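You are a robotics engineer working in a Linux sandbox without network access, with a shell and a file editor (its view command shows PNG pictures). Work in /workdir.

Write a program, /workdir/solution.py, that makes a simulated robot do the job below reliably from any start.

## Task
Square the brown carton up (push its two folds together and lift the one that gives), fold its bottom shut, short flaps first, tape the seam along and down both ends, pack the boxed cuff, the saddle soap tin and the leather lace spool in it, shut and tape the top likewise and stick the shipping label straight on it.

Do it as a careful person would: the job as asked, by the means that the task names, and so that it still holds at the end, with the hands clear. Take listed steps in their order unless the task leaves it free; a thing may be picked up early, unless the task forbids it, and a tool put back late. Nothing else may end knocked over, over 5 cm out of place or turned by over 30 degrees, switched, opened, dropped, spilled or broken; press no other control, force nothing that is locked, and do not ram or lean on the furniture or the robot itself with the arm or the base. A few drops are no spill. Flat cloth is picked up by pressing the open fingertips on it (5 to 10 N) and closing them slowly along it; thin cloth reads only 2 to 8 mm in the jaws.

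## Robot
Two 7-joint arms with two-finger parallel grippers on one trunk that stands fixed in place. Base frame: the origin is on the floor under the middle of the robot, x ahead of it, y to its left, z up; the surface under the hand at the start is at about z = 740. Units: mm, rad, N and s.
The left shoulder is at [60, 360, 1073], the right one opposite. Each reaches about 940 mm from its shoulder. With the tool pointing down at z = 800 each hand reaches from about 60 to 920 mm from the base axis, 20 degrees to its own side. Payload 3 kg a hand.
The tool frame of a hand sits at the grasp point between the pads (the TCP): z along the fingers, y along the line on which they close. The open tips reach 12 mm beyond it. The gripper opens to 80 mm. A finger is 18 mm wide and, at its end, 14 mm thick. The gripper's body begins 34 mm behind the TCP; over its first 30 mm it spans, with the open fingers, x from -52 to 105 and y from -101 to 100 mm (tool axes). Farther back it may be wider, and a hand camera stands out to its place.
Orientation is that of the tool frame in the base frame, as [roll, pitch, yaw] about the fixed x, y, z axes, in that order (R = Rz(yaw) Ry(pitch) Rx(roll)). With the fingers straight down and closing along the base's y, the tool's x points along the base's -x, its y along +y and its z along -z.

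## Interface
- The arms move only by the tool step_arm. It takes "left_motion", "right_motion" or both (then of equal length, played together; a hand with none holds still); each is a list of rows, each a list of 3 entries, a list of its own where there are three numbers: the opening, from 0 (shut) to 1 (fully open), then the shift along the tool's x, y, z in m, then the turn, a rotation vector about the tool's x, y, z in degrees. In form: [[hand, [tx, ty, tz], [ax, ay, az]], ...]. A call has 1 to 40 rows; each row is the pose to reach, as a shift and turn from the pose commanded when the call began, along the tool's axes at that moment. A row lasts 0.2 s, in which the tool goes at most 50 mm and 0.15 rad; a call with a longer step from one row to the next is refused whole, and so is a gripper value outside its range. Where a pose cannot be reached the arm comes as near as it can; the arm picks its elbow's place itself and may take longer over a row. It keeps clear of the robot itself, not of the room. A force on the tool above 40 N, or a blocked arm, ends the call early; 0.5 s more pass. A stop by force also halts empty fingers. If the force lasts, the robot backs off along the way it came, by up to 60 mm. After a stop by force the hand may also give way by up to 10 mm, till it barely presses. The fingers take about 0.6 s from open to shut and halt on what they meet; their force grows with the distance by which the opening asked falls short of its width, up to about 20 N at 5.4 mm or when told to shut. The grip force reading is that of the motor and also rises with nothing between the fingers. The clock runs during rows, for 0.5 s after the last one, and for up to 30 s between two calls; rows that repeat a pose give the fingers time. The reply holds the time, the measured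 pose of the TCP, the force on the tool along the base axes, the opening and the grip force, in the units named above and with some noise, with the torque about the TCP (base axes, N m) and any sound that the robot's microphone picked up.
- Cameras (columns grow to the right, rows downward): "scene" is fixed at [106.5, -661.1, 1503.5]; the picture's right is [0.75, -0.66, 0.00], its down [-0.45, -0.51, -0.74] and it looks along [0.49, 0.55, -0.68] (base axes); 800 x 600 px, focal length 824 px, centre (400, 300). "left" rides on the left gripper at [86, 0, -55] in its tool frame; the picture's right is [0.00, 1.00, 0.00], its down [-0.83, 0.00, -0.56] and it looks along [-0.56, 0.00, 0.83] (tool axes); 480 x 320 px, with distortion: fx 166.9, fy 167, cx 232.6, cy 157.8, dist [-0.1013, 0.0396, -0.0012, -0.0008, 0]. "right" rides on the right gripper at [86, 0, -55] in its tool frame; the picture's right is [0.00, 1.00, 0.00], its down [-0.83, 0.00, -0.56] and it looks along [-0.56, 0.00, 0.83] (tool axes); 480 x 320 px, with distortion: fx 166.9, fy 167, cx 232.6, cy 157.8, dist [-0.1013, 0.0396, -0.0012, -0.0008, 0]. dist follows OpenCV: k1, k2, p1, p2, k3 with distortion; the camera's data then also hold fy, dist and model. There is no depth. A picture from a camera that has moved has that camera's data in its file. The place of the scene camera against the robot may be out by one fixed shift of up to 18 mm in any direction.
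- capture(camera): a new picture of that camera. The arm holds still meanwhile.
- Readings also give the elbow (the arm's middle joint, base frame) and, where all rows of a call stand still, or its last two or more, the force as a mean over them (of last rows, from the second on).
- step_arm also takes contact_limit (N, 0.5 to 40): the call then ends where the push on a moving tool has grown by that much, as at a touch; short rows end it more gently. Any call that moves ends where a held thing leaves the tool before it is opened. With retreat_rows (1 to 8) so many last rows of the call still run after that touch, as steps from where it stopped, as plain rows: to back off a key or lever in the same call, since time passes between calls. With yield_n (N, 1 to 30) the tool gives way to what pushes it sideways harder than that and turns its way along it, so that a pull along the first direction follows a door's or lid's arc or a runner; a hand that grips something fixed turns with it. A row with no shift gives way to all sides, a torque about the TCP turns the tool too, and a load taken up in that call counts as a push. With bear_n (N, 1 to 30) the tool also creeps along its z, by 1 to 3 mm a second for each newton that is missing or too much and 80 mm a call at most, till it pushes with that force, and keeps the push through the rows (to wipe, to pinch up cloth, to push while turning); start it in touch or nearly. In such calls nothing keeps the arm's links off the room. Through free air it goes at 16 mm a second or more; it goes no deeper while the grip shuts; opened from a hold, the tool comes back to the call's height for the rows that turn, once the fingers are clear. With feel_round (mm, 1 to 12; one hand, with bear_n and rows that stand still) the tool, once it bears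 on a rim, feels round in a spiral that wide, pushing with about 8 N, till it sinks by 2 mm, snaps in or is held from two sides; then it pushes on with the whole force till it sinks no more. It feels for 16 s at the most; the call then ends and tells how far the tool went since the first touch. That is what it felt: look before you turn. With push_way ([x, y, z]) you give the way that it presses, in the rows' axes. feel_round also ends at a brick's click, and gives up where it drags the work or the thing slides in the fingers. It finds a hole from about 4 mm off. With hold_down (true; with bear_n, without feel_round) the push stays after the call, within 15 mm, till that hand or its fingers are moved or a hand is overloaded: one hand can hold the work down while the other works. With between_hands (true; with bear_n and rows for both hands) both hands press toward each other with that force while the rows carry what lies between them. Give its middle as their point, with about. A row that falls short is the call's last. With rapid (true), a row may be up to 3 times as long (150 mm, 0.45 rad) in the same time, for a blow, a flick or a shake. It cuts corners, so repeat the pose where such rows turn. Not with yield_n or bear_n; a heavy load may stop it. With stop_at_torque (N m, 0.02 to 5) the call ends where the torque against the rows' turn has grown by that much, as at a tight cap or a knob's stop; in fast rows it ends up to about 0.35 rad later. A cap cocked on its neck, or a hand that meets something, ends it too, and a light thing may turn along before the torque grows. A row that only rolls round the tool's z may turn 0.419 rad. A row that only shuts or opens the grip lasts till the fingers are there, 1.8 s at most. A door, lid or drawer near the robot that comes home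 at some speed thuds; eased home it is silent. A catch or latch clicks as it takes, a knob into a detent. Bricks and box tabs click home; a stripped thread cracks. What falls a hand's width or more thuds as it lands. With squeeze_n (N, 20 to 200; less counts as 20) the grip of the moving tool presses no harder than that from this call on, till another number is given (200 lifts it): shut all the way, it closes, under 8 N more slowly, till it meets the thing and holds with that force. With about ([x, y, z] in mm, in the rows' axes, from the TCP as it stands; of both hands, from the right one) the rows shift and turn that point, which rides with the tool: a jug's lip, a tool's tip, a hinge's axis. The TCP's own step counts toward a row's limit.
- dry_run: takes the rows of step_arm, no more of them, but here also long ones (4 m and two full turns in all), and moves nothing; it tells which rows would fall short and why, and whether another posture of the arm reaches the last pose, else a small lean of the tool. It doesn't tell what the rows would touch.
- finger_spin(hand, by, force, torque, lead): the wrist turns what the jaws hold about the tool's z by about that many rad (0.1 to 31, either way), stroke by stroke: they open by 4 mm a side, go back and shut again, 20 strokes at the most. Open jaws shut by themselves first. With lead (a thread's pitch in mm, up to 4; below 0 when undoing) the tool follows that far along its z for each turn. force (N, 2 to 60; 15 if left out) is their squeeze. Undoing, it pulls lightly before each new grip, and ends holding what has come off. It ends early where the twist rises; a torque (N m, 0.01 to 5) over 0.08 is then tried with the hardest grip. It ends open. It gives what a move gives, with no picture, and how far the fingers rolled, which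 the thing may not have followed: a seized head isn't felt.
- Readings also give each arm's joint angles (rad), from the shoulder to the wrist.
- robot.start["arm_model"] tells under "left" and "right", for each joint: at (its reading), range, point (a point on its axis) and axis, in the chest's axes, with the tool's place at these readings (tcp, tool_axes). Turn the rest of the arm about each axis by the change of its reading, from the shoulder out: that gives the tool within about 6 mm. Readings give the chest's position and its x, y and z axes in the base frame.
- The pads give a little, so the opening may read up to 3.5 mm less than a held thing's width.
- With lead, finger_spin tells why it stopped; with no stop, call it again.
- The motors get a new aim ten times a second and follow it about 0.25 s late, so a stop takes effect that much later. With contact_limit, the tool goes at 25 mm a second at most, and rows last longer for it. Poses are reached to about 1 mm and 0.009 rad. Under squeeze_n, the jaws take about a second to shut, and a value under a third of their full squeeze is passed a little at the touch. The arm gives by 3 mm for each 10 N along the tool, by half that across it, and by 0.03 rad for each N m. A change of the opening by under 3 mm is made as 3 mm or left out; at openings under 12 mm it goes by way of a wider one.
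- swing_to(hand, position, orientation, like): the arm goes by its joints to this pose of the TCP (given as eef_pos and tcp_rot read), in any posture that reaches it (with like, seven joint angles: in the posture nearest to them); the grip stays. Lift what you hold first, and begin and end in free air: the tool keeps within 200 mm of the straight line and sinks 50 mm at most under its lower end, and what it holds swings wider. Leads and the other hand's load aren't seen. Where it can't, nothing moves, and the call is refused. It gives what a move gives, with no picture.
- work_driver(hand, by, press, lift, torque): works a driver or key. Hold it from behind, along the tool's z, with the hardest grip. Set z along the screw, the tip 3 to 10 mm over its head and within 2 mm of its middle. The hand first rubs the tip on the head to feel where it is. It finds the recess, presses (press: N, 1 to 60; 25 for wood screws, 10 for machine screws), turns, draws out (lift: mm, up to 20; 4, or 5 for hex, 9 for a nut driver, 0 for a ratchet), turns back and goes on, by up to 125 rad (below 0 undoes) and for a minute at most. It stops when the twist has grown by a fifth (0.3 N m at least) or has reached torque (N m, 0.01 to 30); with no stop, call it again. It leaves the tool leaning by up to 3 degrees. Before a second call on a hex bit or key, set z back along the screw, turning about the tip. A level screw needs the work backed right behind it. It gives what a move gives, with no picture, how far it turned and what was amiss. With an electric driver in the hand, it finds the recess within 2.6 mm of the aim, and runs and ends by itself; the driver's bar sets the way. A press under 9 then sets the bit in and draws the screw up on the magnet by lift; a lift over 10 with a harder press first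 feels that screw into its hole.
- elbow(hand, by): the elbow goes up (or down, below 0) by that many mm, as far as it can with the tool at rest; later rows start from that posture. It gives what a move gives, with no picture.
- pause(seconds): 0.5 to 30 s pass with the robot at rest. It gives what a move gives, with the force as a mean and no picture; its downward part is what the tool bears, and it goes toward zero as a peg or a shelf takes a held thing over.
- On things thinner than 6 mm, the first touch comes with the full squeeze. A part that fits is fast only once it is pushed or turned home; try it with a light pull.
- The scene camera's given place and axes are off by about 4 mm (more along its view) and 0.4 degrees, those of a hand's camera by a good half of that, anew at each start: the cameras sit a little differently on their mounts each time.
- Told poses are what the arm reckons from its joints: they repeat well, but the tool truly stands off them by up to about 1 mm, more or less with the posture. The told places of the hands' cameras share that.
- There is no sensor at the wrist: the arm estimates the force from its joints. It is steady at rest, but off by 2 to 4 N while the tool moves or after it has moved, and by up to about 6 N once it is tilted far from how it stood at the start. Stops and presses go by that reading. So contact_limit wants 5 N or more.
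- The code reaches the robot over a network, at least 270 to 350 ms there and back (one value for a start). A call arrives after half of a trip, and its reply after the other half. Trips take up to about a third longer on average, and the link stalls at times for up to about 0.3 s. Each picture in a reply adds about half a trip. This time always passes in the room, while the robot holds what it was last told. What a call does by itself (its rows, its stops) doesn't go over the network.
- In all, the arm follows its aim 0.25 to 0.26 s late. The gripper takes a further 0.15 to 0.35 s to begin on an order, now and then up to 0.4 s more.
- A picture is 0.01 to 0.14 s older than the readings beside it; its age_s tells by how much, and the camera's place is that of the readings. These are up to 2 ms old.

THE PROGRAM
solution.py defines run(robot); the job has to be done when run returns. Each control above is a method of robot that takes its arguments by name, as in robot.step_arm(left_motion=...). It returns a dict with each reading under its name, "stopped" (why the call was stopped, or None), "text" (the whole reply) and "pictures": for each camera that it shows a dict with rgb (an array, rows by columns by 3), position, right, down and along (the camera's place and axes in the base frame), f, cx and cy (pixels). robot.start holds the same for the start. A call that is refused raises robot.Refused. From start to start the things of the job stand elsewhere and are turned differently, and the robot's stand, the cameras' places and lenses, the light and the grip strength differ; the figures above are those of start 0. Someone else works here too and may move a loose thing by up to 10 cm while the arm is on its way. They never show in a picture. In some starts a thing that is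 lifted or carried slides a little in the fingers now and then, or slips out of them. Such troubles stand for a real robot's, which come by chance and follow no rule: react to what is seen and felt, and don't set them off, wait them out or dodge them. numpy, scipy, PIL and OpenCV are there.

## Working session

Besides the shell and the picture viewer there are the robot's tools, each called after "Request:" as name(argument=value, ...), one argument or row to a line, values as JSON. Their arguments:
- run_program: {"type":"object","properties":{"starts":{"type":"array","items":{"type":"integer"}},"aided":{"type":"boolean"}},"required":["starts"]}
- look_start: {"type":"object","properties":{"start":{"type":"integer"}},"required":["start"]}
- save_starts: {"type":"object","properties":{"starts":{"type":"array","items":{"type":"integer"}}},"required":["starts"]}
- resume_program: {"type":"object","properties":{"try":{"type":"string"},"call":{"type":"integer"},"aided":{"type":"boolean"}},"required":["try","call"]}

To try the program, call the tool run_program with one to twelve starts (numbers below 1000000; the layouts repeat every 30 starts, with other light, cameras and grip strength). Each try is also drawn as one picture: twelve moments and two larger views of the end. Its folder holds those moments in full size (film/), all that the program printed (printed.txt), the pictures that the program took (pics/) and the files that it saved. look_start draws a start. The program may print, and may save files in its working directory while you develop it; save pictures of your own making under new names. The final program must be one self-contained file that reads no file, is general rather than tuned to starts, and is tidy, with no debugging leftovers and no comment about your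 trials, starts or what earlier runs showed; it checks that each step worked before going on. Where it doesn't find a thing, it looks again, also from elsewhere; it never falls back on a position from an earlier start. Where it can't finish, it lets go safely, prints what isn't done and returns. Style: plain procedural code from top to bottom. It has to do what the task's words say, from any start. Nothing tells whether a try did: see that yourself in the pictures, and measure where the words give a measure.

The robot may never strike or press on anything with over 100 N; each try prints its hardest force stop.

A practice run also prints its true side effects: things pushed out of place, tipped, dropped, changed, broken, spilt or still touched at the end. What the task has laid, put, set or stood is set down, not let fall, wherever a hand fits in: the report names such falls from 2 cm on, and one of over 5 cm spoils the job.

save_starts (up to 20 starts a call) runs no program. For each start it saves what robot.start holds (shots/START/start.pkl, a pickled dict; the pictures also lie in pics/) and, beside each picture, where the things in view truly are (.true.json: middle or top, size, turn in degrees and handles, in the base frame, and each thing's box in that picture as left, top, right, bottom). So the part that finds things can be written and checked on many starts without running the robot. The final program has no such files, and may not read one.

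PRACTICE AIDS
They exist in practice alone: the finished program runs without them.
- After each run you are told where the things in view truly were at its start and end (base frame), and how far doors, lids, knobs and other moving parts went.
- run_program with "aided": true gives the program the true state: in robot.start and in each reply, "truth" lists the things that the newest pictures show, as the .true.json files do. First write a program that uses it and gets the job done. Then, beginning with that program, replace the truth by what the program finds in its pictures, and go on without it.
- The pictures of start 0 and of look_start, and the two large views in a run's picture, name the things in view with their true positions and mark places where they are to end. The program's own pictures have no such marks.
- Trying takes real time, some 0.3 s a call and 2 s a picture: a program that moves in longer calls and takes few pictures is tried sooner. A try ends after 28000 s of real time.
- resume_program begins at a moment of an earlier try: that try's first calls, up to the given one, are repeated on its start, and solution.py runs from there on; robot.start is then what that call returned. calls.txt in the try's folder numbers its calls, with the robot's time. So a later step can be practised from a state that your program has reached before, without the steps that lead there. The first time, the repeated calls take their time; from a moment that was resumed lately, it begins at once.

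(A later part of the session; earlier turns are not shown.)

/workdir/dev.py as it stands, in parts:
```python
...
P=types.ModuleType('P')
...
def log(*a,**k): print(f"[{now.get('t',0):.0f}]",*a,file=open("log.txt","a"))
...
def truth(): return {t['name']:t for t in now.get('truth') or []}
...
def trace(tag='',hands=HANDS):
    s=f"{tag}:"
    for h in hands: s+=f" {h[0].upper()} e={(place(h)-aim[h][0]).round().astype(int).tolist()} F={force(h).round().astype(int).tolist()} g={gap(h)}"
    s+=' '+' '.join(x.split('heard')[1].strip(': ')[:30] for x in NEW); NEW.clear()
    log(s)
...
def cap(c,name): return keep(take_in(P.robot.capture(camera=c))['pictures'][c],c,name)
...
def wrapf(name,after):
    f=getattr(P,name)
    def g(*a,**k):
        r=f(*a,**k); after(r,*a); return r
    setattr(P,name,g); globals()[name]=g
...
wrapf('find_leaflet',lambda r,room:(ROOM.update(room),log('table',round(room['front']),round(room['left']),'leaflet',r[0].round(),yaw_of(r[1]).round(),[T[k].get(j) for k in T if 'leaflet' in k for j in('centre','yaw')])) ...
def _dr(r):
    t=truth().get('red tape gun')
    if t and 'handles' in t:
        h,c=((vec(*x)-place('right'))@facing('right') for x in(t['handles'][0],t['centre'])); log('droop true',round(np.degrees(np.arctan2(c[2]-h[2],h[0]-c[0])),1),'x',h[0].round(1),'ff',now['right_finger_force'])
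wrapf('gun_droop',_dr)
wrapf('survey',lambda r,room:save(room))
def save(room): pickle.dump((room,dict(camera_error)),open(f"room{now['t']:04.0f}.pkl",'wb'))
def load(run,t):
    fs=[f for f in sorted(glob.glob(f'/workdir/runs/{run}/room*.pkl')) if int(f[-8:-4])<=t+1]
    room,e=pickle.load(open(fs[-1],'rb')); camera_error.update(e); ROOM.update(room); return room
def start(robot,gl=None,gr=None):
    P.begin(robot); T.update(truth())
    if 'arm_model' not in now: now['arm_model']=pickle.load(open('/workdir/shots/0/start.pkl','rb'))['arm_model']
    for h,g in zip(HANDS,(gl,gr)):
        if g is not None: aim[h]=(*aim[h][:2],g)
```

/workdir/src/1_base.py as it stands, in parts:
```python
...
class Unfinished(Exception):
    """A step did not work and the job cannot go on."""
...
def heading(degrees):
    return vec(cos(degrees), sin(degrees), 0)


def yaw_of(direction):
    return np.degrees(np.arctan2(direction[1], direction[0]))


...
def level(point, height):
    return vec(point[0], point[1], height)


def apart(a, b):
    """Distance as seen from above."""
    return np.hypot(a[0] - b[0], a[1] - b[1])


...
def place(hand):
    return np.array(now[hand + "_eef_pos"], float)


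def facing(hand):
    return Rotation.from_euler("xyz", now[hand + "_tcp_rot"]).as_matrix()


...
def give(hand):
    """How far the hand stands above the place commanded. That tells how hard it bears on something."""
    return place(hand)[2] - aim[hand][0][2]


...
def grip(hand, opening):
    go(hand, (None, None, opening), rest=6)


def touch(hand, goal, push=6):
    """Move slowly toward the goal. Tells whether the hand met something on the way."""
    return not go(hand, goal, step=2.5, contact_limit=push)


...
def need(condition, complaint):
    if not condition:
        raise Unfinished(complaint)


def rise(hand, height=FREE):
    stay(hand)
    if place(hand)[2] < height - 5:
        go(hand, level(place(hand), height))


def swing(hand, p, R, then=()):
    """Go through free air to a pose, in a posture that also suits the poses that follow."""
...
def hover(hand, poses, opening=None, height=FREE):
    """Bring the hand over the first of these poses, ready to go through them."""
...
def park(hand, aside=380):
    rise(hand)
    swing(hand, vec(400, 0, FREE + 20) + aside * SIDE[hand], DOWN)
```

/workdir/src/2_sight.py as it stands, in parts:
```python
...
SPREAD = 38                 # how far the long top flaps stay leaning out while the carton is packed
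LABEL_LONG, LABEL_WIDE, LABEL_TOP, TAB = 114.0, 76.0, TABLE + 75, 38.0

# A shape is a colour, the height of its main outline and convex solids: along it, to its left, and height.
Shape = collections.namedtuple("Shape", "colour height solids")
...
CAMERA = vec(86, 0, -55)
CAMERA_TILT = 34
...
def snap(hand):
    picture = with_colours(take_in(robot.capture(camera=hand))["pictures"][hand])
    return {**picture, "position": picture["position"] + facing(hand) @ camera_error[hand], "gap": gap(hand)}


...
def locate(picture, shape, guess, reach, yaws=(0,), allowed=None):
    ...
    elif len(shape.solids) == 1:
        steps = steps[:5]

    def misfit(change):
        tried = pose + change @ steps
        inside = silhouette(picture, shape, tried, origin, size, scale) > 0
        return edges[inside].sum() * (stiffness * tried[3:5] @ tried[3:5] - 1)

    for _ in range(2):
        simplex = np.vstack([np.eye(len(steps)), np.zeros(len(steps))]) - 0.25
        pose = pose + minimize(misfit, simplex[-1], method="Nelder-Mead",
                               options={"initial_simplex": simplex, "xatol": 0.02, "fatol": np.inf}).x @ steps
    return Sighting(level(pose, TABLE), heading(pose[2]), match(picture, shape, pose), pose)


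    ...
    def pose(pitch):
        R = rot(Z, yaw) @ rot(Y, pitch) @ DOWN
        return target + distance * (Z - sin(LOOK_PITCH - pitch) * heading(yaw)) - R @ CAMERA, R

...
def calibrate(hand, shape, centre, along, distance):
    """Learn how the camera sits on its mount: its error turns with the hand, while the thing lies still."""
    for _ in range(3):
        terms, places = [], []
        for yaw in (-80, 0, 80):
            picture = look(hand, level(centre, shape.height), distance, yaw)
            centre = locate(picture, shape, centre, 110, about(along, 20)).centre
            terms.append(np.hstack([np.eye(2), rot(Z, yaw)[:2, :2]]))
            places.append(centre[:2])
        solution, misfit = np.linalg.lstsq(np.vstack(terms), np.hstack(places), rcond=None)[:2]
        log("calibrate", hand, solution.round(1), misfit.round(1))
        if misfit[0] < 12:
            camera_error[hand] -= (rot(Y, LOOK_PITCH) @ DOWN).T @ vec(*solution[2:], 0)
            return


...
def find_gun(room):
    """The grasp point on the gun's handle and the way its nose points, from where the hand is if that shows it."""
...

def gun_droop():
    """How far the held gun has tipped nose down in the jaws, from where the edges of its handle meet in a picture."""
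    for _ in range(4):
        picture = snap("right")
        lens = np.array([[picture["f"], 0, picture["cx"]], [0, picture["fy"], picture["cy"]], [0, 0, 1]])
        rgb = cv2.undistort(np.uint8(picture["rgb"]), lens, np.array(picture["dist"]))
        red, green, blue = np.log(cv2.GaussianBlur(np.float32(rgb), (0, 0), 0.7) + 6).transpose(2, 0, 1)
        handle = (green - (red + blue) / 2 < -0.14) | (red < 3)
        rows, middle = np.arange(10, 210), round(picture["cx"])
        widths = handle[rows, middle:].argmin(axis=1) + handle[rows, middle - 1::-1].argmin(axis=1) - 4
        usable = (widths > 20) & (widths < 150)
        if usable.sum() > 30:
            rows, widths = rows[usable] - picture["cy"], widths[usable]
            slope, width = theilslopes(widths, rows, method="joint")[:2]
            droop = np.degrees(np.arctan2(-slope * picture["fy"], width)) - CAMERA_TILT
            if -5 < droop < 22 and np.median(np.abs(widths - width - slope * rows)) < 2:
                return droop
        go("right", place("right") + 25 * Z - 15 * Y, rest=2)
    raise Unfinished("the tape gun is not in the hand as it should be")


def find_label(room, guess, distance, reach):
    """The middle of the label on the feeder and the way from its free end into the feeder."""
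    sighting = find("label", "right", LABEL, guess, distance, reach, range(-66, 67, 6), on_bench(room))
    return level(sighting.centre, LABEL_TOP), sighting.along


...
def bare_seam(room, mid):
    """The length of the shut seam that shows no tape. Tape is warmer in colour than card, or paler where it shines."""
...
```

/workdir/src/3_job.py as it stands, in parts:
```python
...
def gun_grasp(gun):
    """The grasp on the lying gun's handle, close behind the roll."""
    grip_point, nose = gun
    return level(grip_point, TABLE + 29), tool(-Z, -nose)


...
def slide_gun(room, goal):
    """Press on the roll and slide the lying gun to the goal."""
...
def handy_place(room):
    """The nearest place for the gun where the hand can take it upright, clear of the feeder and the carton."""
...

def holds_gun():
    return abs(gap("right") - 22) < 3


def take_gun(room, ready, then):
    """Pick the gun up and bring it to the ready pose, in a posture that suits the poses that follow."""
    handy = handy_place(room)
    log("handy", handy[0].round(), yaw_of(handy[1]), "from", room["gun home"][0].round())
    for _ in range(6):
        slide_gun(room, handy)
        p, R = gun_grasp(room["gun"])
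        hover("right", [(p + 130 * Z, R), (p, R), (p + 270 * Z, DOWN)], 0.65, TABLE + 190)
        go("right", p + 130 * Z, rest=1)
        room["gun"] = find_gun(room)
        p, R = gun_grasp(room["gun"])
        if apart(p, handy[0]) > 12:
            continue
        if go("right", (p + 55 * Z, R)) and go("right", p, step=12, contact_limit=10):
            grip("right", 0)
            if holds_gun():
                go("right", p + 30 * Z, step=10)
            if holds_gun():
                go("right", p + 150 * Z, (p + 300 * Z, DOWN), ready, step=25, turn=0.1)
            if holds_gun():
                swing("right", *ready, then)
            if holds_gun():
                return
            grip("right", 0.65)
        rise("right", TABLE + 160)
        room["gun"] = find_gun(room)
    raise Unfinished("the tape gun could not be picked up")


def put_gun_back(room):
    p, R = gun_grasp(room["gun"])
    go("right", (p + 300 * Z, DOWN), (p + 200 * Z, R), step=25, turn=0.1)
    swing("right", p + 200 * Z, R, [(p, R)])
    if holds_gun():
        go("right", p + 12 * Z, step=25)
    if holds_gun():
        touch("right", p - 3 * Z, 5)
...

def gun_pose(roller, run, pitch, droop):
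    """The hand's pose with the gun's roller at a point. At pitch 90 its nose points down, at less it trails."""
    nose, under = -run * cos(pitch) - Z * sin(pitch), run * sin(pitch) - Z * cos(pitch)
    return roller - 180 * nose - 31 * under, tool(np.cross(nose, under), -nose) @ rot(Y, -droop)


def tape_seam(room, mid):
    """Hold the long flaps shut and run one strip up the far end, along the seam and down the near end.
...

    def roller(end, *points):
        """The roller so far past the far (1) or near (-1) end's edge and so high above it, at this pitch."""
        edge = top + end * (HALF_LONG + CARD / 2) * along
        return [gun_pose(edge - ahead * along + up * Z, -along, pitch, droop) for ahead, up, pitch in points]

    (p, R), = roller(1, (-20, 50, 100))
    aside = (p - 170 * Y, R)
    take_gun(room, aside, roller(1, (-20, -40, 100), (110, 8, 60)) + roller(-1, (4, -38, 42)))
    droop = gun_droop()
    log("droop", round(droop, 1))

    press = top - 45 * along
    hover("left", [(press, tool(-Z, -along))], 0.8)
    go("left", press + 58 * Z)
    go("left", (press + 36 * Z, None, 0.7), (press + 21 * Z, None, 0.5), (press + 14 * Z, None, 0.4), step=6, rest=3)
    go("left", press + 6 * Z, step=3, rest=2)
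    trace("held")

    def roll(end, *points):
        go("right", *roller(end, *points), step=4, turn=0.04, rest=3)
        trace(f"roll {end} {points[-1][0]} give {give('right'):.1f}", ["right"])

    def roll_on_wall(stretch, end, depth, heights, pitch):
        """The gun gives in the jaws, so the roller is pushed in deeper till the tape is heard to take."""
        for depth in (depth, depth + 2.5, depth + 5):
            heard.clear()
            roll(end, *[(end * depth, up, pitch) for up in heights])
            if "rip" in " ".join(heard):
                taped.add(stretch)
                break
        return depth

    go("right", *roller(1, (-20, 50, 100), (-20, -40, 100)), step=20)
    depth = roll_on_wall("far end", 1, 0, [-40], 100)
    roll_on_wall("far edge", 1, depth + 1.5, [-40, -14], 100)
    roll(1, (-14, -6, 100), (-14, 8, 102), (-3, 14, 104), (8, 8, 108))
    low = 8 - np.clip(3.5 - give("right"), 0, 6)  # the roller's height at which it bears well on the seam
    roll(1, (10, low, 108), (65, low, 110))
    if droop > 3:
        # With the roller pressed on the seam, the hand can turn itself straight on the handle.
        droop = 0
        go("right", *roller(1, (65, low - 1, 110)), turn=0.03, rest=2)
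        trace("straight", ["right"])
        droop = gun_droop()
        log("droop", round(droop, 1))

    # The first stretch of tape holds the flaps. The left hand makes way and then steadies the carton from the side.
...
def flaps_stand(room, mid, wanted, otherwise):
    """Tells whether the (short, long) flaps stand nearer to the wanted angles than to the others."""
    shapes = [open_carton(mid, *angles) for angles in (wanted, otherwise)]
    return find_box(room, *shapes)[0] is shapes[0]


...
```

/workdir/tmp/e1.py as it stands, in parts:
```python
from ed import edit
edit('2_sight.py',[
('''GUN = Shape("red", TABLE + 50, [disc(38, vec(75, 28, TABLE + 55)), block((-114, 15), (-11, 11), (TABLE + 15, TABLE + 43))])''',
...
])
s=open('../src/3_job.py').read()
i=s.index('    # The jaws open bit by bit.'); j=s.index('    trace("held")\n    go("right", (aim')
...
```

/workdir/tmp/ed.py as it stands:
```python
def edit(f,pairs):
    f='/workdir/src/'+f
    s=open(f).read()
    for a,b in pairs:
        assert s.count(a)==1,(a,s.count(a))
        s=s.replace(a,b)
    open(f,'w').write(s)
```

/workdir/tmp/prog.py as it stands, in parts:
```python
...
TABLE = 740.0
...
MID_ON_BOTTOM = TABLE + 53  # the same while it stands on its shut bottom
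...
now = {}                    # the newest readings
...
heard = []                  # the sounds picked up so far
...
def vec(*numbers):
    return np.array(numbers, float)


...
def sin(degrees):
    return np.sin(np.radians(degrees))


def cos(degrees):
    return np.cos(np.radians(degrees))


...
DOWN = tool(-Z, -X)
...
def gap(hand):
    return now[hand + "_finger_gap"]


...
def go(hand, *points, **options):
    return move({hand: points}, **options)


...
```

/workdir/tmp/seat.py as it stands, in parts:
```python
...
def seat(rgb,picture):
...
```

```bash
cd /workdir; python - <<'EOF'
import re
s=open('tmp/seat.py').read()
s=s[:s.index('out=[]')]+'''
np.set_printoptions(suppress=True,linewidth=200)
out=[]
for f in sorted(sum((glob.glob(g) for g in sys.argv[1:]),[])):
    d=json.load(open(f)); t={x['name']:x for x in d['truth'] or []}.get('red tape gun')
    if t and 'handles' in t:
        p,R=map(np.array,d['tcp']); h,c=((np.array(x)-p)@R for x in (t['handles'][0],t['centre']))
        cam=(np.array(d['position'])-p)@R; al=np.array(d['along'])@R; tilt=np.degrees(np.arctan2(-al[0],al[2]))
        dr=np.arctan2(c[2]-h[2],h[0]-c[0]); z=h[2]+h[0]*np.tan(dr)
        D=(-cam[2]+z)*np.cos(dr)-cam[0]*np.sin(dr)
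        s=seat(cv2.imread(f[:-4]+'png')[:,:,::-1],d)
        if s is None: print(f,'none'); continue
        out.append((np.degrees(dr),z,D,*s,*cam,tilt,d['f'],h[0],h[1]))
        if 'start320' in f or len(out)%6==0 or dr>.1: print(f[5:-5].ljust(28),np.round(out[-1],2))
np.save('tmp/seat.npy',out)
'''
open('tmp/seat.py','w').write(s)
EOF
python tmp/seat.py 'runs/120_start320/v01*.json' 'runs/121_start320/v0[1-4]*.json' 'runs/1[01][0-9]_start2*/*gun_droop.json'
```

```text
101_start222/v48_gun_droop   [ 18.72   1.34  26.34  19.49   0.82   1.07  84.17  -1.56 -55.    34.26 166.9   50.86   0.33]
101_start222/v49_gun_droop   [  0.37   0.13  54.9   -0.62   2.34   0.47  84.14  -1.41 -55.32  34.29 166.9   53.66   1.5 ]
103_start221/v68_gun_droop   [  0.78   0.73  53.74  -0.68   2.17   0.49  83.33   2.97 -54.14  34.2  166.9   55.9    0.28]
103_start222/v40_gun_droop   [ 18.24   0.58  26.28  18.99   0.82   1.24  84.42  -2.32 -54.91  34.25 166.9   50.08  -0.97]
103_start222/v46_gun_droop   [ 18.23   1.1   26.94  19.61   0.82   1.45  84.34  -1.26 -55.04  34.27 166.9   50.84   0.08]
103_start224/v76_gun_droop   [  0.73  -0.25  54.4   -0.92   2.08   0.52  83.96   0.27 -55.73  34.17 166.9   54.61   0.01]
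103_start225/v42_gun_droop   [  6.12  -0.13  45.4    5.05   1.75   0.56  85.66  -0.65 -54.98  34.3  166.9   54.08   0.95]
106_start222/v34_gun_droop   [ 18.62   0.84  26.36  20.03   0.81   1.    84.09  -1.01 -55.31  34.3  166.9   51.09   0.51]
107_start228/v67_gun_droop   [  0.02  -0.05  53.98  -1.22   2.06   0.62  85.25   3.53 -54.05  34.23 166.9   55.36  -0.04]
107_start231/v71_gun_droop   [ -0.47   0.01  55.06  -2.02   1.97   0.44  85.13   1.73 -54.36  34.26 166.9   55.82  -0.26]
107_start234/v67_gun_droop   [  0.02  -0.91  53.51  -0.27   2.13   0.47  86.24   0.46 -54.45  34.13 166.9   56.18   0.03]
108_start230/v74_gun_droop   [ -0.64  -0.75  54.74  -1.95   2.05   0.56  83.8    1.74 -54.57  34.27 166.9   55.52  -0.32]
108_start238/v37_gun_droop   [  0.03  -0.24  53.9   -0.66   2.07   0.51  88.28  -0.19 -54.19  34.24 166.9   54.55   0.17]
108_start241/v38_gun_droop   [ -0.01   0.55  55.38   0.17   2.12   0.48  82.26  -0.05 -54.82  34.09 166.9   56.02   0.48]
109_start222/v39_gun_droop   [ 17.99   0.84  26.51  19.06   0.82   1.43  84.87  -2.31 -54.59  34.51 166.9   51.64  -0.75]
109_start222/v79_gun_droop   [ 18.47   0.16  26.47  19.81   0.81   1.    84.    -0.87 -55.8   34.25 166.9   51.76   0.19]
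109_start243/v41_gun_droop   [  0.03   0.1   54.96  -0.59   1.77   0.67  84.94   3.38 -54.9   34.18 166.9   58.84  -0.34]
109_start246/v38_gun_droop   [  0.19   0.51  55.73  -0.86   1.88   0.65  84.83   2.06 -55.51  34.06 166.9   55.45  -0.33]
116_start249/v39_gun_droop   [  1.05  -1.02  53.08  -0.9    2.     0.64  85.97   2.92 -55.68  34.23 166.9   54.09   0.79]
116_start252/v38_gun_droop   [  0.19  -0.4   52.66  -0.13   2.15   0.5   87.37   2.31 -53.34  34.25 166.9   53.62  -0.32]
116_start255/v37_gun_droop   [  0.18  -0.71  53.95  -1.13   2.1    0.52  86.66  -0.72 -54.93  34.12 166.9   54.18   0.78]
116_start258/v100_gun_droop  [ -0.07   0.03  54.27  -1.37   2.01   0.5   86.57  -2.09 -54.13  34.21 166.9   53.35   0.17]
120_start320/v01_gun_droop   [ 17.99  27.57  51.12  18.49   1.84   0.48  85.32   0.   -53.88  34.21 166.9   58.87   0.69]
121_start320/v01_gripped     [ -0.25   0.48  55.41   1.1    1.86   0.34  85.04   0.34 -54.56  34.22 166.9   56.7    0.89]
121_start320/v02_lifted      [  0.96  26.41  79.23   4.13   2.99   0.45  85.15   0.14 -54.26  34.31 166.9   58.32   0.33]
121_start320/v03_lifted150   [ 32.34  32.13  28.03  33.75   0.54   0.93  84.95  -0.44 -54.83  34.32 166.9   57.83  -0.11]
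121_start320/v04_down300     [ 33.    34.11  27.36  40.19   0.51  16.56  85.52   0.89 -54.05  34.38 166.9   57.72  -1.59]
```

```bash
cd /workdir; grep -E "roll (1|-1)|held|sounds" runs/108_start237/log.txt | cut -c1-150 | sed -n 11,50p; grep -E "roll (1|-1)|held|sounds" runs/109_start222/log.txt | cut -c1-150 | head -32
```

```text
[561] held: L e=[0, -2, 6] F=[-1, 1, 14] g=31.1 R e=[-1, 0, 1] F=[4, -1, -6] g=21.9 
[567] roll 1 (0, -40, 100) give 0.2: R e=[2, -1, 0] F=[8, 0, -7] g=22.7 rip
[570] roll 1 (1.5, -14, 100) give 0.7: R e=[1, -1, 1] F=[5, -1, -7] g=22.7 
[574] roll 1 (4.0, -14, 100) give 0.8: R e=[2, -1, 1] F=[8, 0, -9] g=23.0 rip
[579] roll 1 (8, 8, 108) give 3.6: R e=[1, -1, 4] F=[5, -1, 1] g=21.9 rip
[583] roll 1 (65, np.float64(8.0), 110) give 4.2: R e=[1, -1, 4] F=[5, -3, 2] g=21.9 rip, rip
[611] roll 1 (160, np.float64(8.0), 45) give -0.2: R e=[1, 1, 0] F=[5, -1, -3] g=22.4 rip, rip rip, rip, rip
[625] roll -1 (1, -22, 34) give -1.8: R e=[-2, 3, -2] F=[0, 0, -6] g=23.2 rip, rip, rip, rip
[628] roll -1 (1, -38, 34) give -1.2: R e=[-2, 2, -1] F=[0, 0, -6] g=23.2 rip
[634] roll -1 (40, -38, 53) give -1.3: R e=[1, 2, -1] F=[3, -1, -6] g=23.2 snap
[681] sounds missing set() bare 0
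[932] !! ['set_down_inside:1443', 'pack_one:1494'] stopped in row 4 (left hand): the held thing left the tool; the commanded pose is now the  []
[1301] held: L e=[1, 0, 5] F=[2, 2, 10] g=32.1 R e=[0, 0, 0] F=[6, 1, -7] g=21.9 
[1307] roll 1 (0, -40, 100) give -0.7: R e=[1, -1, -1] F=[7, 2, -8] g=22.7 
[1309] roll 1 (2.5, -40, 100) give -0.1: R e=[3, -1, 0] F=[8, 1, -6] g=23.0 rip
[1312] roll 1 (4.0, -14, 100) give -0.1: R e=[2, -1, 0] F=[8, 1, -8] g=23.2 
[1316] roll 1 (6.5, -14, 100) give -0.6: R e=[2, -1, -1] F=[7, 0, -9] g=23.5 rip
[1321] roll 1 (8, 8, 108) give 2.4: R e=[1, -1, 2] F=[6, -1, -1] g=21.9 rip
[1325] roll 1 (65, np.float64(6.889353892495819), 110) give 4.5: R e=[2, -2, 4] F=[9, 0, 3] g=21.9 rip, rip
[1354] roll 1 (160, np.float64(6.889353892495819), 45) give -0.3: R e=[1, 0, 0] F=[5, 0, -3] g=22.4 rip rip, rip rip, rip, rip
[1368] roll -1 (1, -22, 34) give -1.0: R e=[-1, -1, -1] F=[0, -1, -6] g=23.2 rip, rip, rip, rip
[1370] roll -1 (1, -38, 34) give -1.1: R e=[-2, -1, -1] F=[0, 0, -6] g=23.2 
[1373] roll -1 (-1.5, -38, 34) give -0.5: R e=[-1, 0, 0] F=[0, -1, -6] g=23.8 rip, snap, rip
[1380] roll -1 (40, -38, 53) give -1.2: R e=[1, -1, -1] F=[4, 1, -6] g=23.8 
[1431] sounds missing set() bare 0
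[1489] held: L e=[1, -1, 0] F=[3, -1, -1] g=79.9 R e=[0, 2, 3] F=[1, 3, 3] g=55.9 
```

```bash
cd /workdir; grep -E "roll (1|-1)|held|sounds" runs/107_start229/log.txt | cut -c1-150 | head -24;echo; grep -E "roll (1|-1)|held|sounds" runs/103_start222/log.txt | cut -c1-150 | head -30; echo; grep -h "roll 1 (65\|roll 1 65" runs/1[01]?_start2*/log.txt | awk '{n=gsub(/rip/,"rip"); c[n]++} END{for(k in c) print k,c[k]}'
```

```text
[524] held: L e=[0, -1, 6] F=[-1, 0, 12] g=30.7 R e=[0, 0, 1] F=[-2, 1, -6] g=21.8 
[622] sounds missing {'near edge'}
[677] held: L e=[1, -2, 6] F=[-2, -4, 12] g=31.7 R e=[0, 0, 0] F=[-3, 2, -5] g=21.8 
[772] sounds missing set()
[1318] held: L e=[1, 0, 5] F=[-2, -2, 10] g=31.7 R e=[0, 0, 0] F=[-1, 2, -5] g=21.8 
[1414] sounds missing set()
[1486] held: L e=[0, 0, 0] F=[0, -2, -2] g=80.1 R e=[1, 0, 3] F=[-2, 1, 5] g=56.2 

[553] held: L e=[0, -2, 6] F=[2, 0, 14] g=30.8 R e=[-1, 0, 1] F=[3, 0, -6] g=21.9 
[663] sounds missing {'near end'}
[719] held: L e=[0, -1, 6] F=[-4, -1, 13] g=31.9 R e=[-1, 0, 0] F=[3, -1, -8] g=21.9 snap
[828] sounds missing set()
[1054] !! ['set_down_inside:1405', 'pack:1457'] stopped in row 22 (left hand): the held thing left the tool; the commanded pose is now the []

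2 36
```

```bash
cd /workdir; grep -H "left the tool" runs/{09,10,11}[0-9]_start*/log.txt | sed -E 's/runs\/([0-9]+_start[0-9]+)\/log.txt:/\1 /; s/stopped in //; s/: the held.*//' | cut -c1-130
```

```text
092_start200 [845] !! ['set_down_inside:1313', 'pack:1337'] row 8 (left hand)
092_start211 [96] !! ['set_aside:783', 'clear_the_bench:798'] row 4 (left hand)
097_start200 [111] !! ['put_down:815', 'set_aside:853'] row 1 (left hand)
097_start200 [884] !! ['set_down_inside:1381', 'pack:1405'] row 4 (left hand)
097_start211 [872] !! ['set_down_inside:1381', 'pack:1405'] row 7 (left hand)
097_start215 [980] !! ['set_down_inside:1381', 'pack:1405'] row 15 (left hand)
101_start220 [503] !! ['tape_seam:1287', 'shut_and_tape:1368'] row 8 (right hand)
101_start222 [90] !! ['set_aside:854', 'clear_the_bench:869'] row 8 (left hand)
101_start222 [972] !! ['pick_up:806', 'set_down_inside:1382'] row 4 (left hand)
103_start222 [1054] !! ['set_down_inside:1405', 'pack:1457'] row 22 (left hand)
106_start222 [1199] !! ['set_down_inside:1408', 'pack:1461'] row 20 (left hand)
107_start211 [928] !! ['set_down_inside:1408', 'pack:1461'] row 20 (left hand)
107_start211 [1060] !! ['pick_up:815', 'set_down_inside:1403'] row 4 (left hand)
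107_start227 [138] !! ['set_aside:864', 'clear_the_bench:879'] row 14 (left hand)
107_start230 [617] !! ['put_gun_back:1278', 'tape_seam:1361'] row 8 (right hand)
107_start230 [896] !! ['pick_up:815', 'set_down_inside:1403'] row 4 (left hand)
107_start230 [965] !! ['set_down_inside:1408', 'pack:1461'] row 19 (left hand)
107_start232 [869] !! ['set_down_inside:1408', 'pack:1461'] row 4 (left hand)
107_start233 [952] !! ['pick_up:815', 'set_down_inside:1403'] row 4 (left hand)
107_start233 [970] !! ['pick_up:815', 'set_down_inside:1403'] row 4 (left hand)
108_start211 [544] !! ['take_gun:1274', 'tape_seam:1321'] row 4 (right hand)
108_start230 [141] !! ['set_aside:876', 'clear_the_bench:891'] row 8 (left hand)
108_start240 [806] !! ['pick_up:827', 'set_down_inside:1415'] row 4 (left hand)
109_start222 [932] !! ['set_down_inside:1443', 'pack_one:1494'] row 4 (left hand)
109_start240 [860] !! ['set_down_inside:1443', 'pack_one:1494'] row 7 (left hand)
109_start243 [112] !! ['set_aside:894', 'clear_the_bench:909'] row 12 (left hand)
109_start243 [934] !! ['set_down_inside:1443', 'pack_one:1494'] row 13 (left hand)
116_start250 [868] !! ['pick_up:850', 'set_down_inside:1440'] row 4 (left hand)
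116_start250 [884] !! ['pick_up:850', 'set_down_inside:1440'] row 4 (left hand)
116_start256 [141] !! ['set_aside:899', 'clear_the_bench:914'] row 17 (left hand)
116_start258 [182] !! ['set_aside:899', 'clear_the_bench:914'] row 16 (left hand)
116_start258 [929] !! ['pick_up:850', 'set_down_inside:1440'] row 4 (left hand)
116_start258 [951] !! ['set_down_inside:1447', 'pack_one:1498'] row 21 (left hand)
116_start258 [1090] !! ['set_down_inside:1447', 'pack_one:1498'] row 16 (left hand)
116_start258 [1166] !! ['set_aside:899', 'pack_one:1511'] row 6 (left hand)
```

```bash
cd /workdir; cp -r src tmp/src_119; cd tmp; python - <<'EOF'
from ed import edit
s=open('../src/2_sight.py').read()
old=s[s.index('def gun_droop():'):s.index('def find_label(')]
new='''def gun_in_jaws():
    """How far the held gun has tipped nose down and how far out along the fingers it lies; NaN if that is unclear.

    Both follow from the width of its handle in a picture and from where the handle's edges meet.
    """
    picture = snap("right")
    lens = np.array([[picture["f"], 0, picture["cx"]], [0, picture["fy"], picture["cy"]], [0, 0, 1]])
    rgb = cv2.undistort(np.uint8(picture["rgb"]), lens, np.array(picture["dist"]))
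    red, green, blue = np.log(cv2.GaussianBlur(np.float32(rgb), (0, 0), 0.7) + 6).transpose(2, 0, 1)
    handle = (green - (red + blue) / 2 < -0.14) | (red < 3)
    rows, middle = np.arange(10, 210), round(picture["cx"])
    widths = handle[rows, middle:].argmin(axis=1) + handle[rows, middle - 1::-1].argmin(axis=1) - 4
    usable = (widths > 20) & (widths < 150)
    if usable.sum() > 30:
        rows, widths = rows[usable] - picture["cy"], widths[usable]
        slope, width = theilslopes(widths, rows, method="joint")[:2]
        droop = np.degrees(np.arctan2(-slope * picture["fy"], width)) - CAMERA_TILT
        from_camera = HANDLE_WIDTH * picture["f"] / np.hypot(width, slope * picture["fy"]) + 5
        if -5 < droop < 45 and np.median(np.abs(widths - width - slope * rows)) < 2:
            return droop, (from_camera + CAMERA[0] * sin(droop)) / cos(droop) + CAMERA[2]
    return np.nan, np.nan


'''
edit('2_sight.py',[(old,new),('''LABEL_LONG, LABEL_WIDE, LABEL_TOP, TAB = 114.0, 76.0, TABLE + 75, 38.0
''','''LABEL_LONG, LABEL_WIDE, LABEL_TOP, TAB = 114.0, 76.0, TABLE + 75, 38.0
HANDLE_WIDTH = 22
''')])
s=open('../src/3_job.py').read()
old=s[s.index('def holds_gun():'):s.index('def gun_pose(')]
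new='''def holds_gun():
    return abs(gap("right") - HANDLE_WIDTH) < 3


def put_gun_back(room):
    p, R = gun_grasp(room["gun"])
    go("right", (p + 300 * Z, DOWN), (p + 200 * Z, R), step=25, turn=0.1)
    swing("right", p + 200 * Z, R, [(p, R)])
    if holds_gun() and go("right", p + 45 * Z, step=25):
        go("right", p + 12 * Z, step=5, contact_limit=10)
    if holds_gun():
        touch("right", p - 3 * Z, 5)
    dropped = not holds_gun()
    grip("right", 0.65)
    go("right", p + 150 * Z)
    if dropped:
        room["gun"] = find_gun(room)


def carry_gun(room, ready, then):
    """Bring the gripped gun to the ready pose. Returns its droop, or None if it has slipped or slid in the jaws."""
    p, farthest = place("right"), np.fmin(gun_in_jaws()[1], 2) + 7
    go("right", p + 30 * Z, step=10)
    if holds_gun() and gun_in_jaws()[1] > farthest:
        touch("right", p, 5)
        return None
    if holds_gun():
        go("right", p + 150 * Z, (p + 300 * Z, DOWN), ready, step=25, turn=0.1)
    if holds_gun():
        swing("right", *ready, then)
    for _ in range(3):
        if not holds_gun():
            return None
        droop, out = gun_in_jaws()
        if out < farthest:
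            return droop
        go("right", place("right") + 25 * Z - 15 * Y, rest=2)
    put_gun_back(room)
    return None


def take_gun(room, ready, then):
    """Pick the gun up and bring it to the ready pose, in a posture that suits those that follow. Returns its droop."""
    handy = handy_place(room)
    log("handy", handy[0].round(), yaw_of(handy[1]), "from", room["gun home"][0].round())
    for _ in range(6):
        slide_gun(room, handy)
        p, R = gun_grasp(room["gun"])
        hover("right", [(p + 130 * Z, R), (p, R), (p + 270 * Z, DOWN)], 0.65, TABLE + 190)
        go("right", p + 130 * Z, rest=1)
        room["gun"] = find_gun(room)
        p, R = gun_grasp(room["gun"])
        if apart(p, handy[0]) > 12:
            continue
        if go("right", (p + 55 * Z, R)) and go("right", p, step=12, contact_limit=10):
            grip("right", 0)
            droop = carry_gun(room, ready, then) if holds_gun() else None
            if droop is not None:
                return droop
            grip("right", 0.65)
        rise("right", TABLE + 160)
        room["gun"] = find_gun(room)
    raise Unfinished("the tape gun could not be picked up")


'''
edit('3_job.py',[(old,new),
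('''    take_gun(room, aside, roller(1, (-20, -40, 100), (110, 8, 60)) + roller(-1, (4, -38, 42)))
    droop = gun_droop()
''','''    droop = take_gun(room, aside, roller(1, (-20, -40, 100), (110, 8, 60)) + roller(-1, (4, -38, 42)))
'''),
('''    def roll(end, *points):
        go("right", *roller(end, *points), step=4, turn=0.04, rest=3)
        trace(f"roll {end} {points[-1][0]} give {give('right'):.1f}", ["right"])
''','''    def roll(end, *points):
        """Tells whether tape was heard coming off the roll on the way."""
        heard.clear()
        go("right", *roller(end, *points), step=4, turn=0.04, rest=3)
        trace(f"roll {end} {points[-1][0]} give {give('right'):.1f}", ["right"])
        need(gap("right") > 10, "the tape gun has slipped out of the hand")
        return "rip" in " ".join(heard)
'''),
('''            heard.clear()
            roll(end, *[(end * depth, up, pitch) for up in heights])
            if "rip" in " ".join(heard):
''','''            if roll(end, *[(end * depth, up, pitch) for up in heights]):
'''),
('''    roll(1, (10, low, 108), (65, low, 110))
    if droop > 3:''','''    if not roll(1, (10, low, 108), (65, low, 110)):
        go("right", *roller(1, (45, 50, 110)), aside, step=20)
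        go("left", press + 80 * Z, step=10)
        park("left")
        put_gun_back(room)
        return taped
    if droop > 3:'''),
('''        droop = gun_droop()
        log("droop", round(droop, 1))

    # The first''','''        droop = np.nan_to_num(gun_in_jaws()[0])
        log("droop", round(droop, 1))

    # The first'''),
('''    for _ in range(2):
        unheard -= tape_seam''','''    for _ in range(3):
        unheard -= tape_seam'''),
])
EOF
cd ..; python - <<'EOF'
s=open('dev.py').read()
old=s[s.index('def _dr(r):'):s.index("wrapf('survey'")]
new='''def _dr(r):
    t=truth().get('red tape gun')
    if t and 'handles' in t:
        h,c=((vec(*x)-place('right'))@facing('right') for x in(t['handles'][0],t['centre'])); a=np.arctan2(c[2]-h[2],h[0]-c[0])
        log('droop true',round(np.degrees(a),1),'x',h[0].round(1),'ff',now['right_finger_force'],'out',round(h[2]+h[0]*np.tan(a),1),'seen',np.round(r,1))
    else: log('in jaws seen',np.round(r,1))
wrapf('gun_in_jaws',_dr)
'''
open('dev.py','w').write(s.replace(old,new))
EOF
cat > solution.py <<'EOF'
import sys; sys.path.insert(0,'/workdir')
import dev; from dev import *
def run(robot):
    start(robot,1,0.65)
    p,R=place('right'),facing('right')
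    gun=(level(p,TABLE),-R[:,0])
    room={'box':(vec(491.3,180,TABLE),X),'gun':gun,'gun home':gun,'front':220+0,'middle':25,'left':645,'label':(vec(547,-240,815),heading(4))}
    real=P.take_gun
    def first(room,ready,then):
        P.take_gun=real
        grip('right',0); d=carry_gun(room,ready,then); log('carry',d)
        if d is not None: return d
        grip('right',0.65); rise('right',TABLE+160); room['gun']=find_gun(room)
        return real(room,ready,then)
    P.take_gun=first
    for i in range(3):
        log(tape_seam(room,MID_ON_BOTTOM))
        log(flaps_stand(room,MID_ON_BOTTOM,(90,90),(92,46)),bare_seam(room,MID_ON_BOTTOM))
EOF
```

```text
(no output)
```

Request:
resume_program(
  try="119_start320",
  call=571,
  aided=true,
)

```text
start 320: the program ran to its end; ended at 1800 s after 206 calls; force stops 0; side effects: none; picture: runs/122_start320/film.png
truly, at the start (base frame, mm): brown carton middle [421.0, 139.0, 742.0], turned -91.0 degrees; boxed cuff middle [341.0, 428.0, 758.0], turned 31.0 degrees; brown carton inside top [377.0, 140.0, 818.0], turned -91.0 degrees; saddle soap tin middle [400.0, 315.0, 753.0], turned 53.0 degrees; leather lace spool middle [571.0, 292.0, 758.0], turned 176.0 degrees; shipping label middle [547.0, -240.0, 815.0], turned -86.0 degrees; brown carton back top flap middle [507.0, -12.0, 751.0], turned to 0.0 degrees (shut 90.0, open 0.0); carton leaflet middle [791.0, 25.0, 873.0], turned -93.0 degrees; brown carton back wall middle [418.0, -11.0, 751.0], turned to 178.0 degrees (shut 90.0, open 0.0); brown carton front top flap middle [510.0, 138.0, 742.0], turned to 0.0 degrees (shut 90.0, open 0.0); brown carton left top flap middle [507.0, 168.0, 748.0], turned to 0.0 degrees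 (shut 90.0, open 0.0); label feeder middle [573.0, -238.0, 777.0], turned -86.0 degrees; brown carton left wall middle [422.0, 169.0, 748.0], turned to 2.0 degrees (shut 90.0, open 0.0); brown carton back bottom flap middle [330.0, -9.0, 751.0], turned to 0.0 degrees (shut 90.0, open 0.0); brown carton front bottom flap middle [332.0, 141.0, 742.0], turned to 0.0 degrees (shut 90.0, open 0.0); brown carton left bottom flap middle [337.0, 171.0, 748.0], turned to 0.0 degrees (shut 90.0, open 0.0)
truly, at the end (base frame, mm): brown carton middle [495.0, 106.0, 792.0], turned -179.0 degrees; shipping label middle [547.0, -240.0, 815.0], turned -86.0 degrees; red tape gun middle [414.0, -361.0, 769.0], turned 91.0 degrees; brown carton back top flap middle [488.0, 221.0, 843.0], turned to 90.4 degrees (shut 90.0, open 0.0); brown carton left top flap middle [560.0, 182.0, 838.0], turned to 91.0 degrees (shut 90.0, open 0.0); label feeder middle [573.0, -238.0, 777.0], turned -86.0 degrees; brown carton front top flap middle [495.0, 144.0, 843.0], turned to 90.3 degrees (shut 90.0, open 0.0); brown carton back wall middle [488.0, 260.0, 792.0], turned to 92.4 degrees (shut 90.0, open 0.0); brown carton right top flap middle [423.0, 183.0, 838.0], turned to 92.3 degrees (shut 90.0, open 0.0); brown carton left wall middle [598.0, 184.0, 792.0], turned to 87.6 degrees (shut 90.0, open 0.0); brown carton right wall middle [385.0, 182.0, 792.0], turned to 87.6 degrees (shut 90.0, open 0.0); taped parcel middle [820.0, -390.0, 800.0], turned -87.0 degrees; card bundle middle [790.0, 475.0, 761.0], turned -90.0 degrees; carton leaflet middle [791.0, 25.0, 873.0], turned -93.0 degrees
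truly, parts that move: brown carton back top flap turns from 90 (shut) to 0 (open) degrees: 0 at the start, 0 to 90.4 on the way, 90.4 at the end; brown carton back wall turns from 90 (shut) to 0 (open) degrees: 178 at the start, 92.4 to 178 on the way, 92.4 at the end; brown carton front top flap turns from 90 (shut) to 0 (open) degrees: 0 at the start, 0 to 90.4 on the way, 90.3 at the end; brown carton left top flap turns from 90 (shut) to 0 (open) degrees: 0 at the start, 0 to 91.2 on the way, 91 at the end; brown carton left wall turns from 90 (shut) to 0 (open) degrees: 2 at the start, 2 to 87.6 on the way, 87.6 at the end; brown carton back bottom flap turns from 90 (shut) to 0 (open) degrees: 0 at the start, 0 to 0 on the way, 0 at the end; brown carton front bottom flap turns from 90 (shut) to 0 (open) degrees: 0 at the start, 0 to 90 on the way, 90 at the end; brown carton left bottom flap turns from 90 (shut) to 0 (open) degrees: 0 at the start, 0 to 90.9 on the way, 90.7 at the end
[1617] !! ['carry_gun:1301', 'take_gun:1335'] stopped in row 4 (right hand): the held thing left the tool; the commanded pose is now the []
```

```bash
cd /workdir; grep -v cramped runs/122_start320/log.txt | cut -c1-170
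```

```text
[1270] droop true -0.2 x 56.7 ff 20.8 out 0.5 seen [ 1.1 -7.4]
[1273] droop true 0.1 x 57.7 ff 21.2 out 0.1 seen [ 1.4 -6.5]
[1286] droop true 0.2 x 56.4 ff 20.7 out -0.0 seen [-1.3 -9.3]
[1286] carry -1.305233744060459
[1286] droop -1.3
[1298] held: L e=[0, -1, 5] F=[-2, 2, 11] g=31.5 R e=[0, 0, 0] F=[-1, 2, -2] g=22.1 
[1305] roll 1 0 give -0.3: R e=[3, 0, 0] F=[4, 3, -2] g=22.5 rip
[1308] roll 1 1.5 give -0.5: R e=[1, 0, 0] F=[3, 2, -4] g=22.8 rip
[1312] roll 1 8 give 0.7: R e=[1, 0, 1] F=[-1, 2, 4] g=22.1 rip
[1316] roll 1 65 give 3.6: R e=[2, 0, 4] F=[5, 3, 9] g=22.1 rip, rip
[1340] roll 1 160 give -0.4: R e=[1, 1, 0] F=[0, 2, 4] g=22.5 rip, rip rip, rip, rip
[1354] roll -1 1 give -1.8: R e=[-1, 1, -2] F=[-8, 1, -1] g=23.0 rip, rip, rip, rip
[1356] roll -1 1 give -2.0: R e=[-1, 1, -2] F=[-5, 2, -1] g=23.0 rip
[1363] roll -1 40 give -2.2: R e=[1, 0, -2] F=[0, 3, -3] g=23.0 snap
[1400] {'far edge', 'far end', 'near end'}
[1413] top [0.9  0.86]
[1413] box 0 [0.9  0.87]
[1413] see box [489. 178.] 0.1 err [-2.1 -3. ] 0.1 btf=90 bw=92 ftf=90 lbf=91 ltf=91 lw=88 rtf=92 rw=88
[1417] seam [0.5 0.6 0.6 0.6 0.7 0.7 0.7 0.8 0.8 0.8 0.8 0.8 0.8 0.8 0.7 0.7 0.6 0.5
 0.4]
[1417] True 0
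[1417] handy [ 428. -399.  740.] 91.59261221131398 from [ 428. -419.  740.]
[1425] see gun [ 429. -422.] 91.4 err [ 1.1 -0.4] 0.4 
[1430] roll force 11.4
[1436] see gun [ 429. -401.] 91.8 err [1.4 0.1] -0.2 
[1441] see gun [ 430. -399.] 91.4 err [1.9 2.2] -0.6 
[1449] droop true 0.3 x 56.4 ff 20.5 out 0.6 seen [ 1.7 -7.2]
[1451] droop true 1.1 x 55.9 ff 21.4 out 0.4 seen [ 2.5 -6.6]
[1464] droop true 1.4 x 55.2 ff 20.9 out 0.2 seen [ 1.  -8.4]
[1464] droop 1.0
[1476] held: L e=[0, -1, 5] F=[-5, 2, 12] g=32.0 R e=[0, 0, 0] F=[-1, 2, -2] g=22.1 
[1482] roll 1 0 give 1.4: R e=[2, 0, 1] F=[4, 2, -2] g=23.0 rip
[1486] roll 1 1.5 give 1.4: R e=[2, -1, 1] F=[2, 2, -4] g=23.2 rip
[1490] roll 1 8 give 2.3: R e=[0, 0, 2] F=[-2, 3, 3] g=22.1 rip
[1494] roll 1 65 give 2.9: R e=[0, 0, 3] F=[1, 3, 6] g=22.1 rip, rip
[1519] roll 1 160 give 0.9: R e=[0, 1, 1] F=[0, 2, 3] g=22.3 rip rip rip, rip, rip, rip
[1533] roll -1 1 give -0.3: R e=[-2, 1, 0] F=[-6, 2, -2] g=22.8 rip, rip, rip
[1536] roll -1 1 give -0.3: R e=[-2, 1, 0] F=[-6, 3, 0] g=22.8 rip
[1542] roll -1 40 give -0.0: R e=[0, 1, 0] F=[0, 1, -3] g=22.8 snap
[1578] {'far edge', 'far end', 'near end'}
[1590] top [0.9  0.86]
[1590] box 0 [0.89 0.86]
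[1590] see box [490. 180.] 0.4 err [-1.6 -2.4] -0.2 btf=90 bw=92 ftf=90 lbf=91 ltf=91 lw=88 rtf=92 rw=88
[1594] seam [0.5 0.6 0.6 0.6 0.7 0.7 0.7 0.8 0.8 0.8 0.8 0.8 0.8 0.8 0.8 0.7 0.6 0.5
 0.4]
[1594] True 0
[1594] handy [ 428. -399.  740.] 91.59261221131398 from [ 428. -419.  740.]
[1601] see gun [ 433. -399.] 91.5 err [0.4 0.5] 0.5 
[1607] see gun [ 433. -397.] 91.3 err [1.2 2.5] 0.3 
[1614] droop true -0.1 x 56.7 ff 21.0 out 0.1 seen [ 1.2 -7.8]
[1617] !! ['carry_gun:1301', 'take_gun:1335'] stopped in row 4 (right hand): the held thing left the tool; the commanded pose is now the []
[1623] see gun [ 437. -400.] 88.5 err [1.6 1.9] -0.5 
[1629] see gun [ 436. -402.] 88.7 err [ 0.9 -0.3] -0.3 
[1635] roll force 13.6
[1640] see gun [ 432. -400.] 91.6 err [ 2.1 -0. ] -0.4 
[1646] see gun [ 433. -397.] 91.4 err [2.6 2.9] -0.6 
[1654] droop true 0.2 x 57.5 ff 21.4 out -0.0 seen [ 1.4 -7.9]
[1656] droop true -0.1 x 57.2 ff 21.0 out 0.2 seen [ 1.6 -7.1]
[1668] droop true 9.3 x 55.9 ff 21.3 out -0.4 seen [  8.6 -10.5]
[1668] droop 8.6
[1680] held: L e=[0, 0, 5] F=[-4, 2, 12] g=32.0 R e=[0, 0, 0] F=[-1, 2, -3] g=22.1 
[1687] roll 1 0 give 0.9: R e=[2, 0, 1] F=[4, 1, -4] g=22.8 rip
[1690] roll 1 1.5 give 0.1: R e=[2, 0, 0] F=[3, 2, -4] g=23.0 rip, rip
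[1694] roll 1 8 give 1.2: R e=[0, 0, 1] F=[0, 2, 2] g=22.1 rip
[1698] roll 1 65 give 2.7: R e=[1, 0, 3] F=[2, 2, 6] g=22.1 rip, rip
[1701] straight: R e=[1, 0, 2] F=[1, 1, 5] g=22.1 
[1701] droop true 1.0 x 56.2 ff 21.0 out -0.6 seen [ 0.7 -9.6]
[1701] droop 0.7
[1725] roll 1 160 give -0.4: R e=[1, 1, 0] F=[1, 3, 5] g=22.3 rip, rip rip, rip, rip, rip
[1739] roll -1 1 give -1.7: R e=[-1, 2, -2] F=[-8, 2, -2] g=22.5 rip, rip, rip
[1741] roll -1 1 give -2.3: R e=[-1, 1, -2] F=[-5, 2, 0] g=22.5 rip
[1748] roll -1 40 give -2.6: R e=[0, 1, -3] F=[-1, 3, -4] g=22.8 snap
[1783] {'far edge', 'far end', 'near end'}
[1795] top [0.9  0.86]
[1795] box 0 [0.89 0.87]
[1795] see box [490. 180.] 0.6 err [-1.8 -2.8] 0.1 btf=90 bw=92 ftf=90 lbf=91 ltf=91 lw=88 rtf=92 rw=88
[1800] seam [0.5 0.6 0.6 0.6 0.7 0.7 0.7 0.8 0.8 0.8 0.8 0.8 0.8 0.8 0.7 0.7 0.6 0.5
 0.4]
[1800] True 0
```

```bash
cd /workdir; cat > solution.py <<'EOF'
import sys; sys.path.insert(0,'/workdir')
import dev; from dev import *
def run(robot):
    start(robot,1,0)
    p,R=place('right')-30*Z,facing('right')
    gun=(level(p,TABLE),-R[:,0])
    room={'box':(vec(491.3,180,TABLE),X),'gun':gun,'gun home':gun,'front':220+0,'middle':25,'left':645,'label':(vec(547,-240,815),heading(4))}
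    log(gun_in_jaws())
    touch('right',p,5); trace('down'); grip('right',0.65); rise('right',TABLE+160); room['gun']=find_gun(room)
    # now a grasp by the fingertips, which only the second check is allowed to see
    p,R=gun_grasp(room['gun'])
    go('right',(p+55*Z,R)); go('right',p+20*Z,step=12); grip('right',0)
    real=P.gun_in_jaws; n=[0]
    def fake():
        r=real(); n[0]+=1
        return (0,-7) if n[0]<3 else r
    P.gun_in_jaws=fake
    top=level(room['box'][0],MID_ON_BOTTOM+53); q,Q=gun_pose(top+128*X+50*Z,-X,100,0)
    log('carry',carry_gun(room,(q-170*Y,Q),[]))
    grip('right',0.65); rise('right',TABLE+160); room['gun']=find_gun(room)
    # and a pass in which no tape is heard
    class Deaf(list):
        def extend(s,x): pass
    P.heard=Deaf()
    log(tape_seam(room,MID_ON_BOTTOM)); cap('scene','aborted')
    log(flaps_stand(room,MID_ON_BOTTOM,(90,90),(92,46)))
    P.heard=[]
    log(tape_seam(room,MID_ON_BOTTOM))
    log(flaps_stand(room,MID_ON_BOTTOM,(90,90),(92,46)),bare_seam(room,MID_ON_BOTTOM))
EOF
```

```text
(no output)
```

Request:
resume_program(
  try="119_start320",
  call=573,
  aided=true,
)

```text
start 320: the program ran to its end; ended at 1630 s after 149 calls; force stops 0; side effects: none; picture: runs/123_start320/film.png
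truly, at the start (base frame, mm): brown carton middle [421.0, 139.0, 742.0], turned -91.0 degrees; boxed cuff middle [341.0, 428.0, 758.0], turned 31.0 degrees; brown carton inside top [377.0, 140.0, 818.0], turned -91.0 degrees; saddle soap tin middle [400.0, 315.0, 753.0], turned 53.0 degrees; leather lace spool middle [571.0, 292.0, 758.0], turned 176.0 degrees; shipping label middle [547.0, -240.0, 815.0], turned -86.0 degrees; brown carton back top flap middle [507.0, -12.0, 751.0], turned to 0.0 degrees (shut 90.0, open 0.0); carton leaflet middle [791.0, 25.0, 873.0], turned -93.0 degrees; brown carton back wall middle [418.0, -11.0, 751.0], turned to 178.0 degrees (shut 90.0, open 0.0); brown carton front top flap middle [510.0, 138.0, 742.0], turned to 0.0 degrees (shut 90.0, open 0.0); brown carton left top flap middle [507.0, 168.0, 748.0], turned to 0.0 degrees (shut 90.0, open 0.0); label feeder middle [573.0, -238.0, 777.0], turned -86.0 degrees; brown carton left wall middle [422.0, 169.0, 748.0], turned to 2.0 degrees (shut 90.0, open 0.0); brown carton back bottom flap middle [330.0, -9.0, 751.0], turned to 0.0 degrees (shut 90.0, open 0.0); brown carton front bottom flap middle [332.0, 141.0, 742.0], turned to 0.0 degrees (shut 90.0, open 0.0); brown carton left bottom flap middle [337.0, 171.0, 748.0], turned to 0.0 degrees (shut 90.0, open 0.0)
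truly, at the end (base frame, mm): brown carton middle [493.0, 105.0, 792.0], turned -180.0 degrees; shipping label middle [547.0, -240.0, 815.0], turned -86.0 degrees; red tape gun middle [413.0, -356.0, 769.0], turned 91.0 degrees; brown carton back top flap middle [487.0, 220.0, 843.0], turned to 90.4 degrees (shut 90.0, open 0.0); brown carton left top flap middle [559.0, 180.0, 838.0], turned to 91.0 degrees (shut 90.0, open 0.0); label feeder middle [573.0, -238.0, 777.0], turned -86.0 degrees; brown carton back wall middle [487.0, 258.0, 792.0], turned to 92.5 degrees (shut 90.0, open 0.0); brown carton front top flap middle [493.0, 143.0, 843.0], turned to 90.3 degrees (shut 90.0, open 0.0); brown carton right top flap middle [421.0, 183.0, 838.0], turned to 92.4 degrees (shut 90.0, open 0.0); brown carton left wall middle [597.0, 182.0, 792.0], turned to 87.5 degrees (shut 90.0, open 0.0); brown carton right wall middle [383.0, 181.0, 792.0], turned to 87.5 degrees (shut 90.0, open 0.0); taped parcel middle [820.0, -390.0, 800.0], turned -87.0 degrees; card bundle middle [790.0, 475.0, 761.0], turned -90.0 degrees; carton leaflet middle [791.0, 25.0, 873.0], turned -93.0 degrees
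truly, parts that move: brown carton back top flap turns from 90 (shut) to 0 (open) degrees: 0 at the start, 0 to 90.4 on the way, 90.4 at the end; brown carton back wall turns from 90 (shut) to 0 (open) degrees: 178 at the start, 92.5 to 178 on the way, 92.5 at the end; brown carton front top flap turns from 90 (shut) to 0 (open) degrees: 0 at the start, 0 to 90.4 on the way, 90.3 at the end; brown carton left top flap turns from 90 (shut) to 0 (open) degrees: 0 at the start, 0 to 91.2 on the way, 91 at the end; brown carton left wall turns from 90 (shut) to 0 (open) degrees: 2 at the start, 2 to 87.5 on the way, 87.5 at the end; brown carton back bottom flap turns from 90 (shut) to 0 (open) degrees: 0 at the start, 0 to 0 on the way, 0 at the end; brown carton front bottom flap turns from 90 (shut) to 0 (open) degrees: 0 at the start, 0 to 90 on the way, 90 at the end; brown carton left bottom flap turns from 90 (shut) to 0 (open) degrees: 0 at the start, 0 to 90.9 on the way, 90.8 at the end
```

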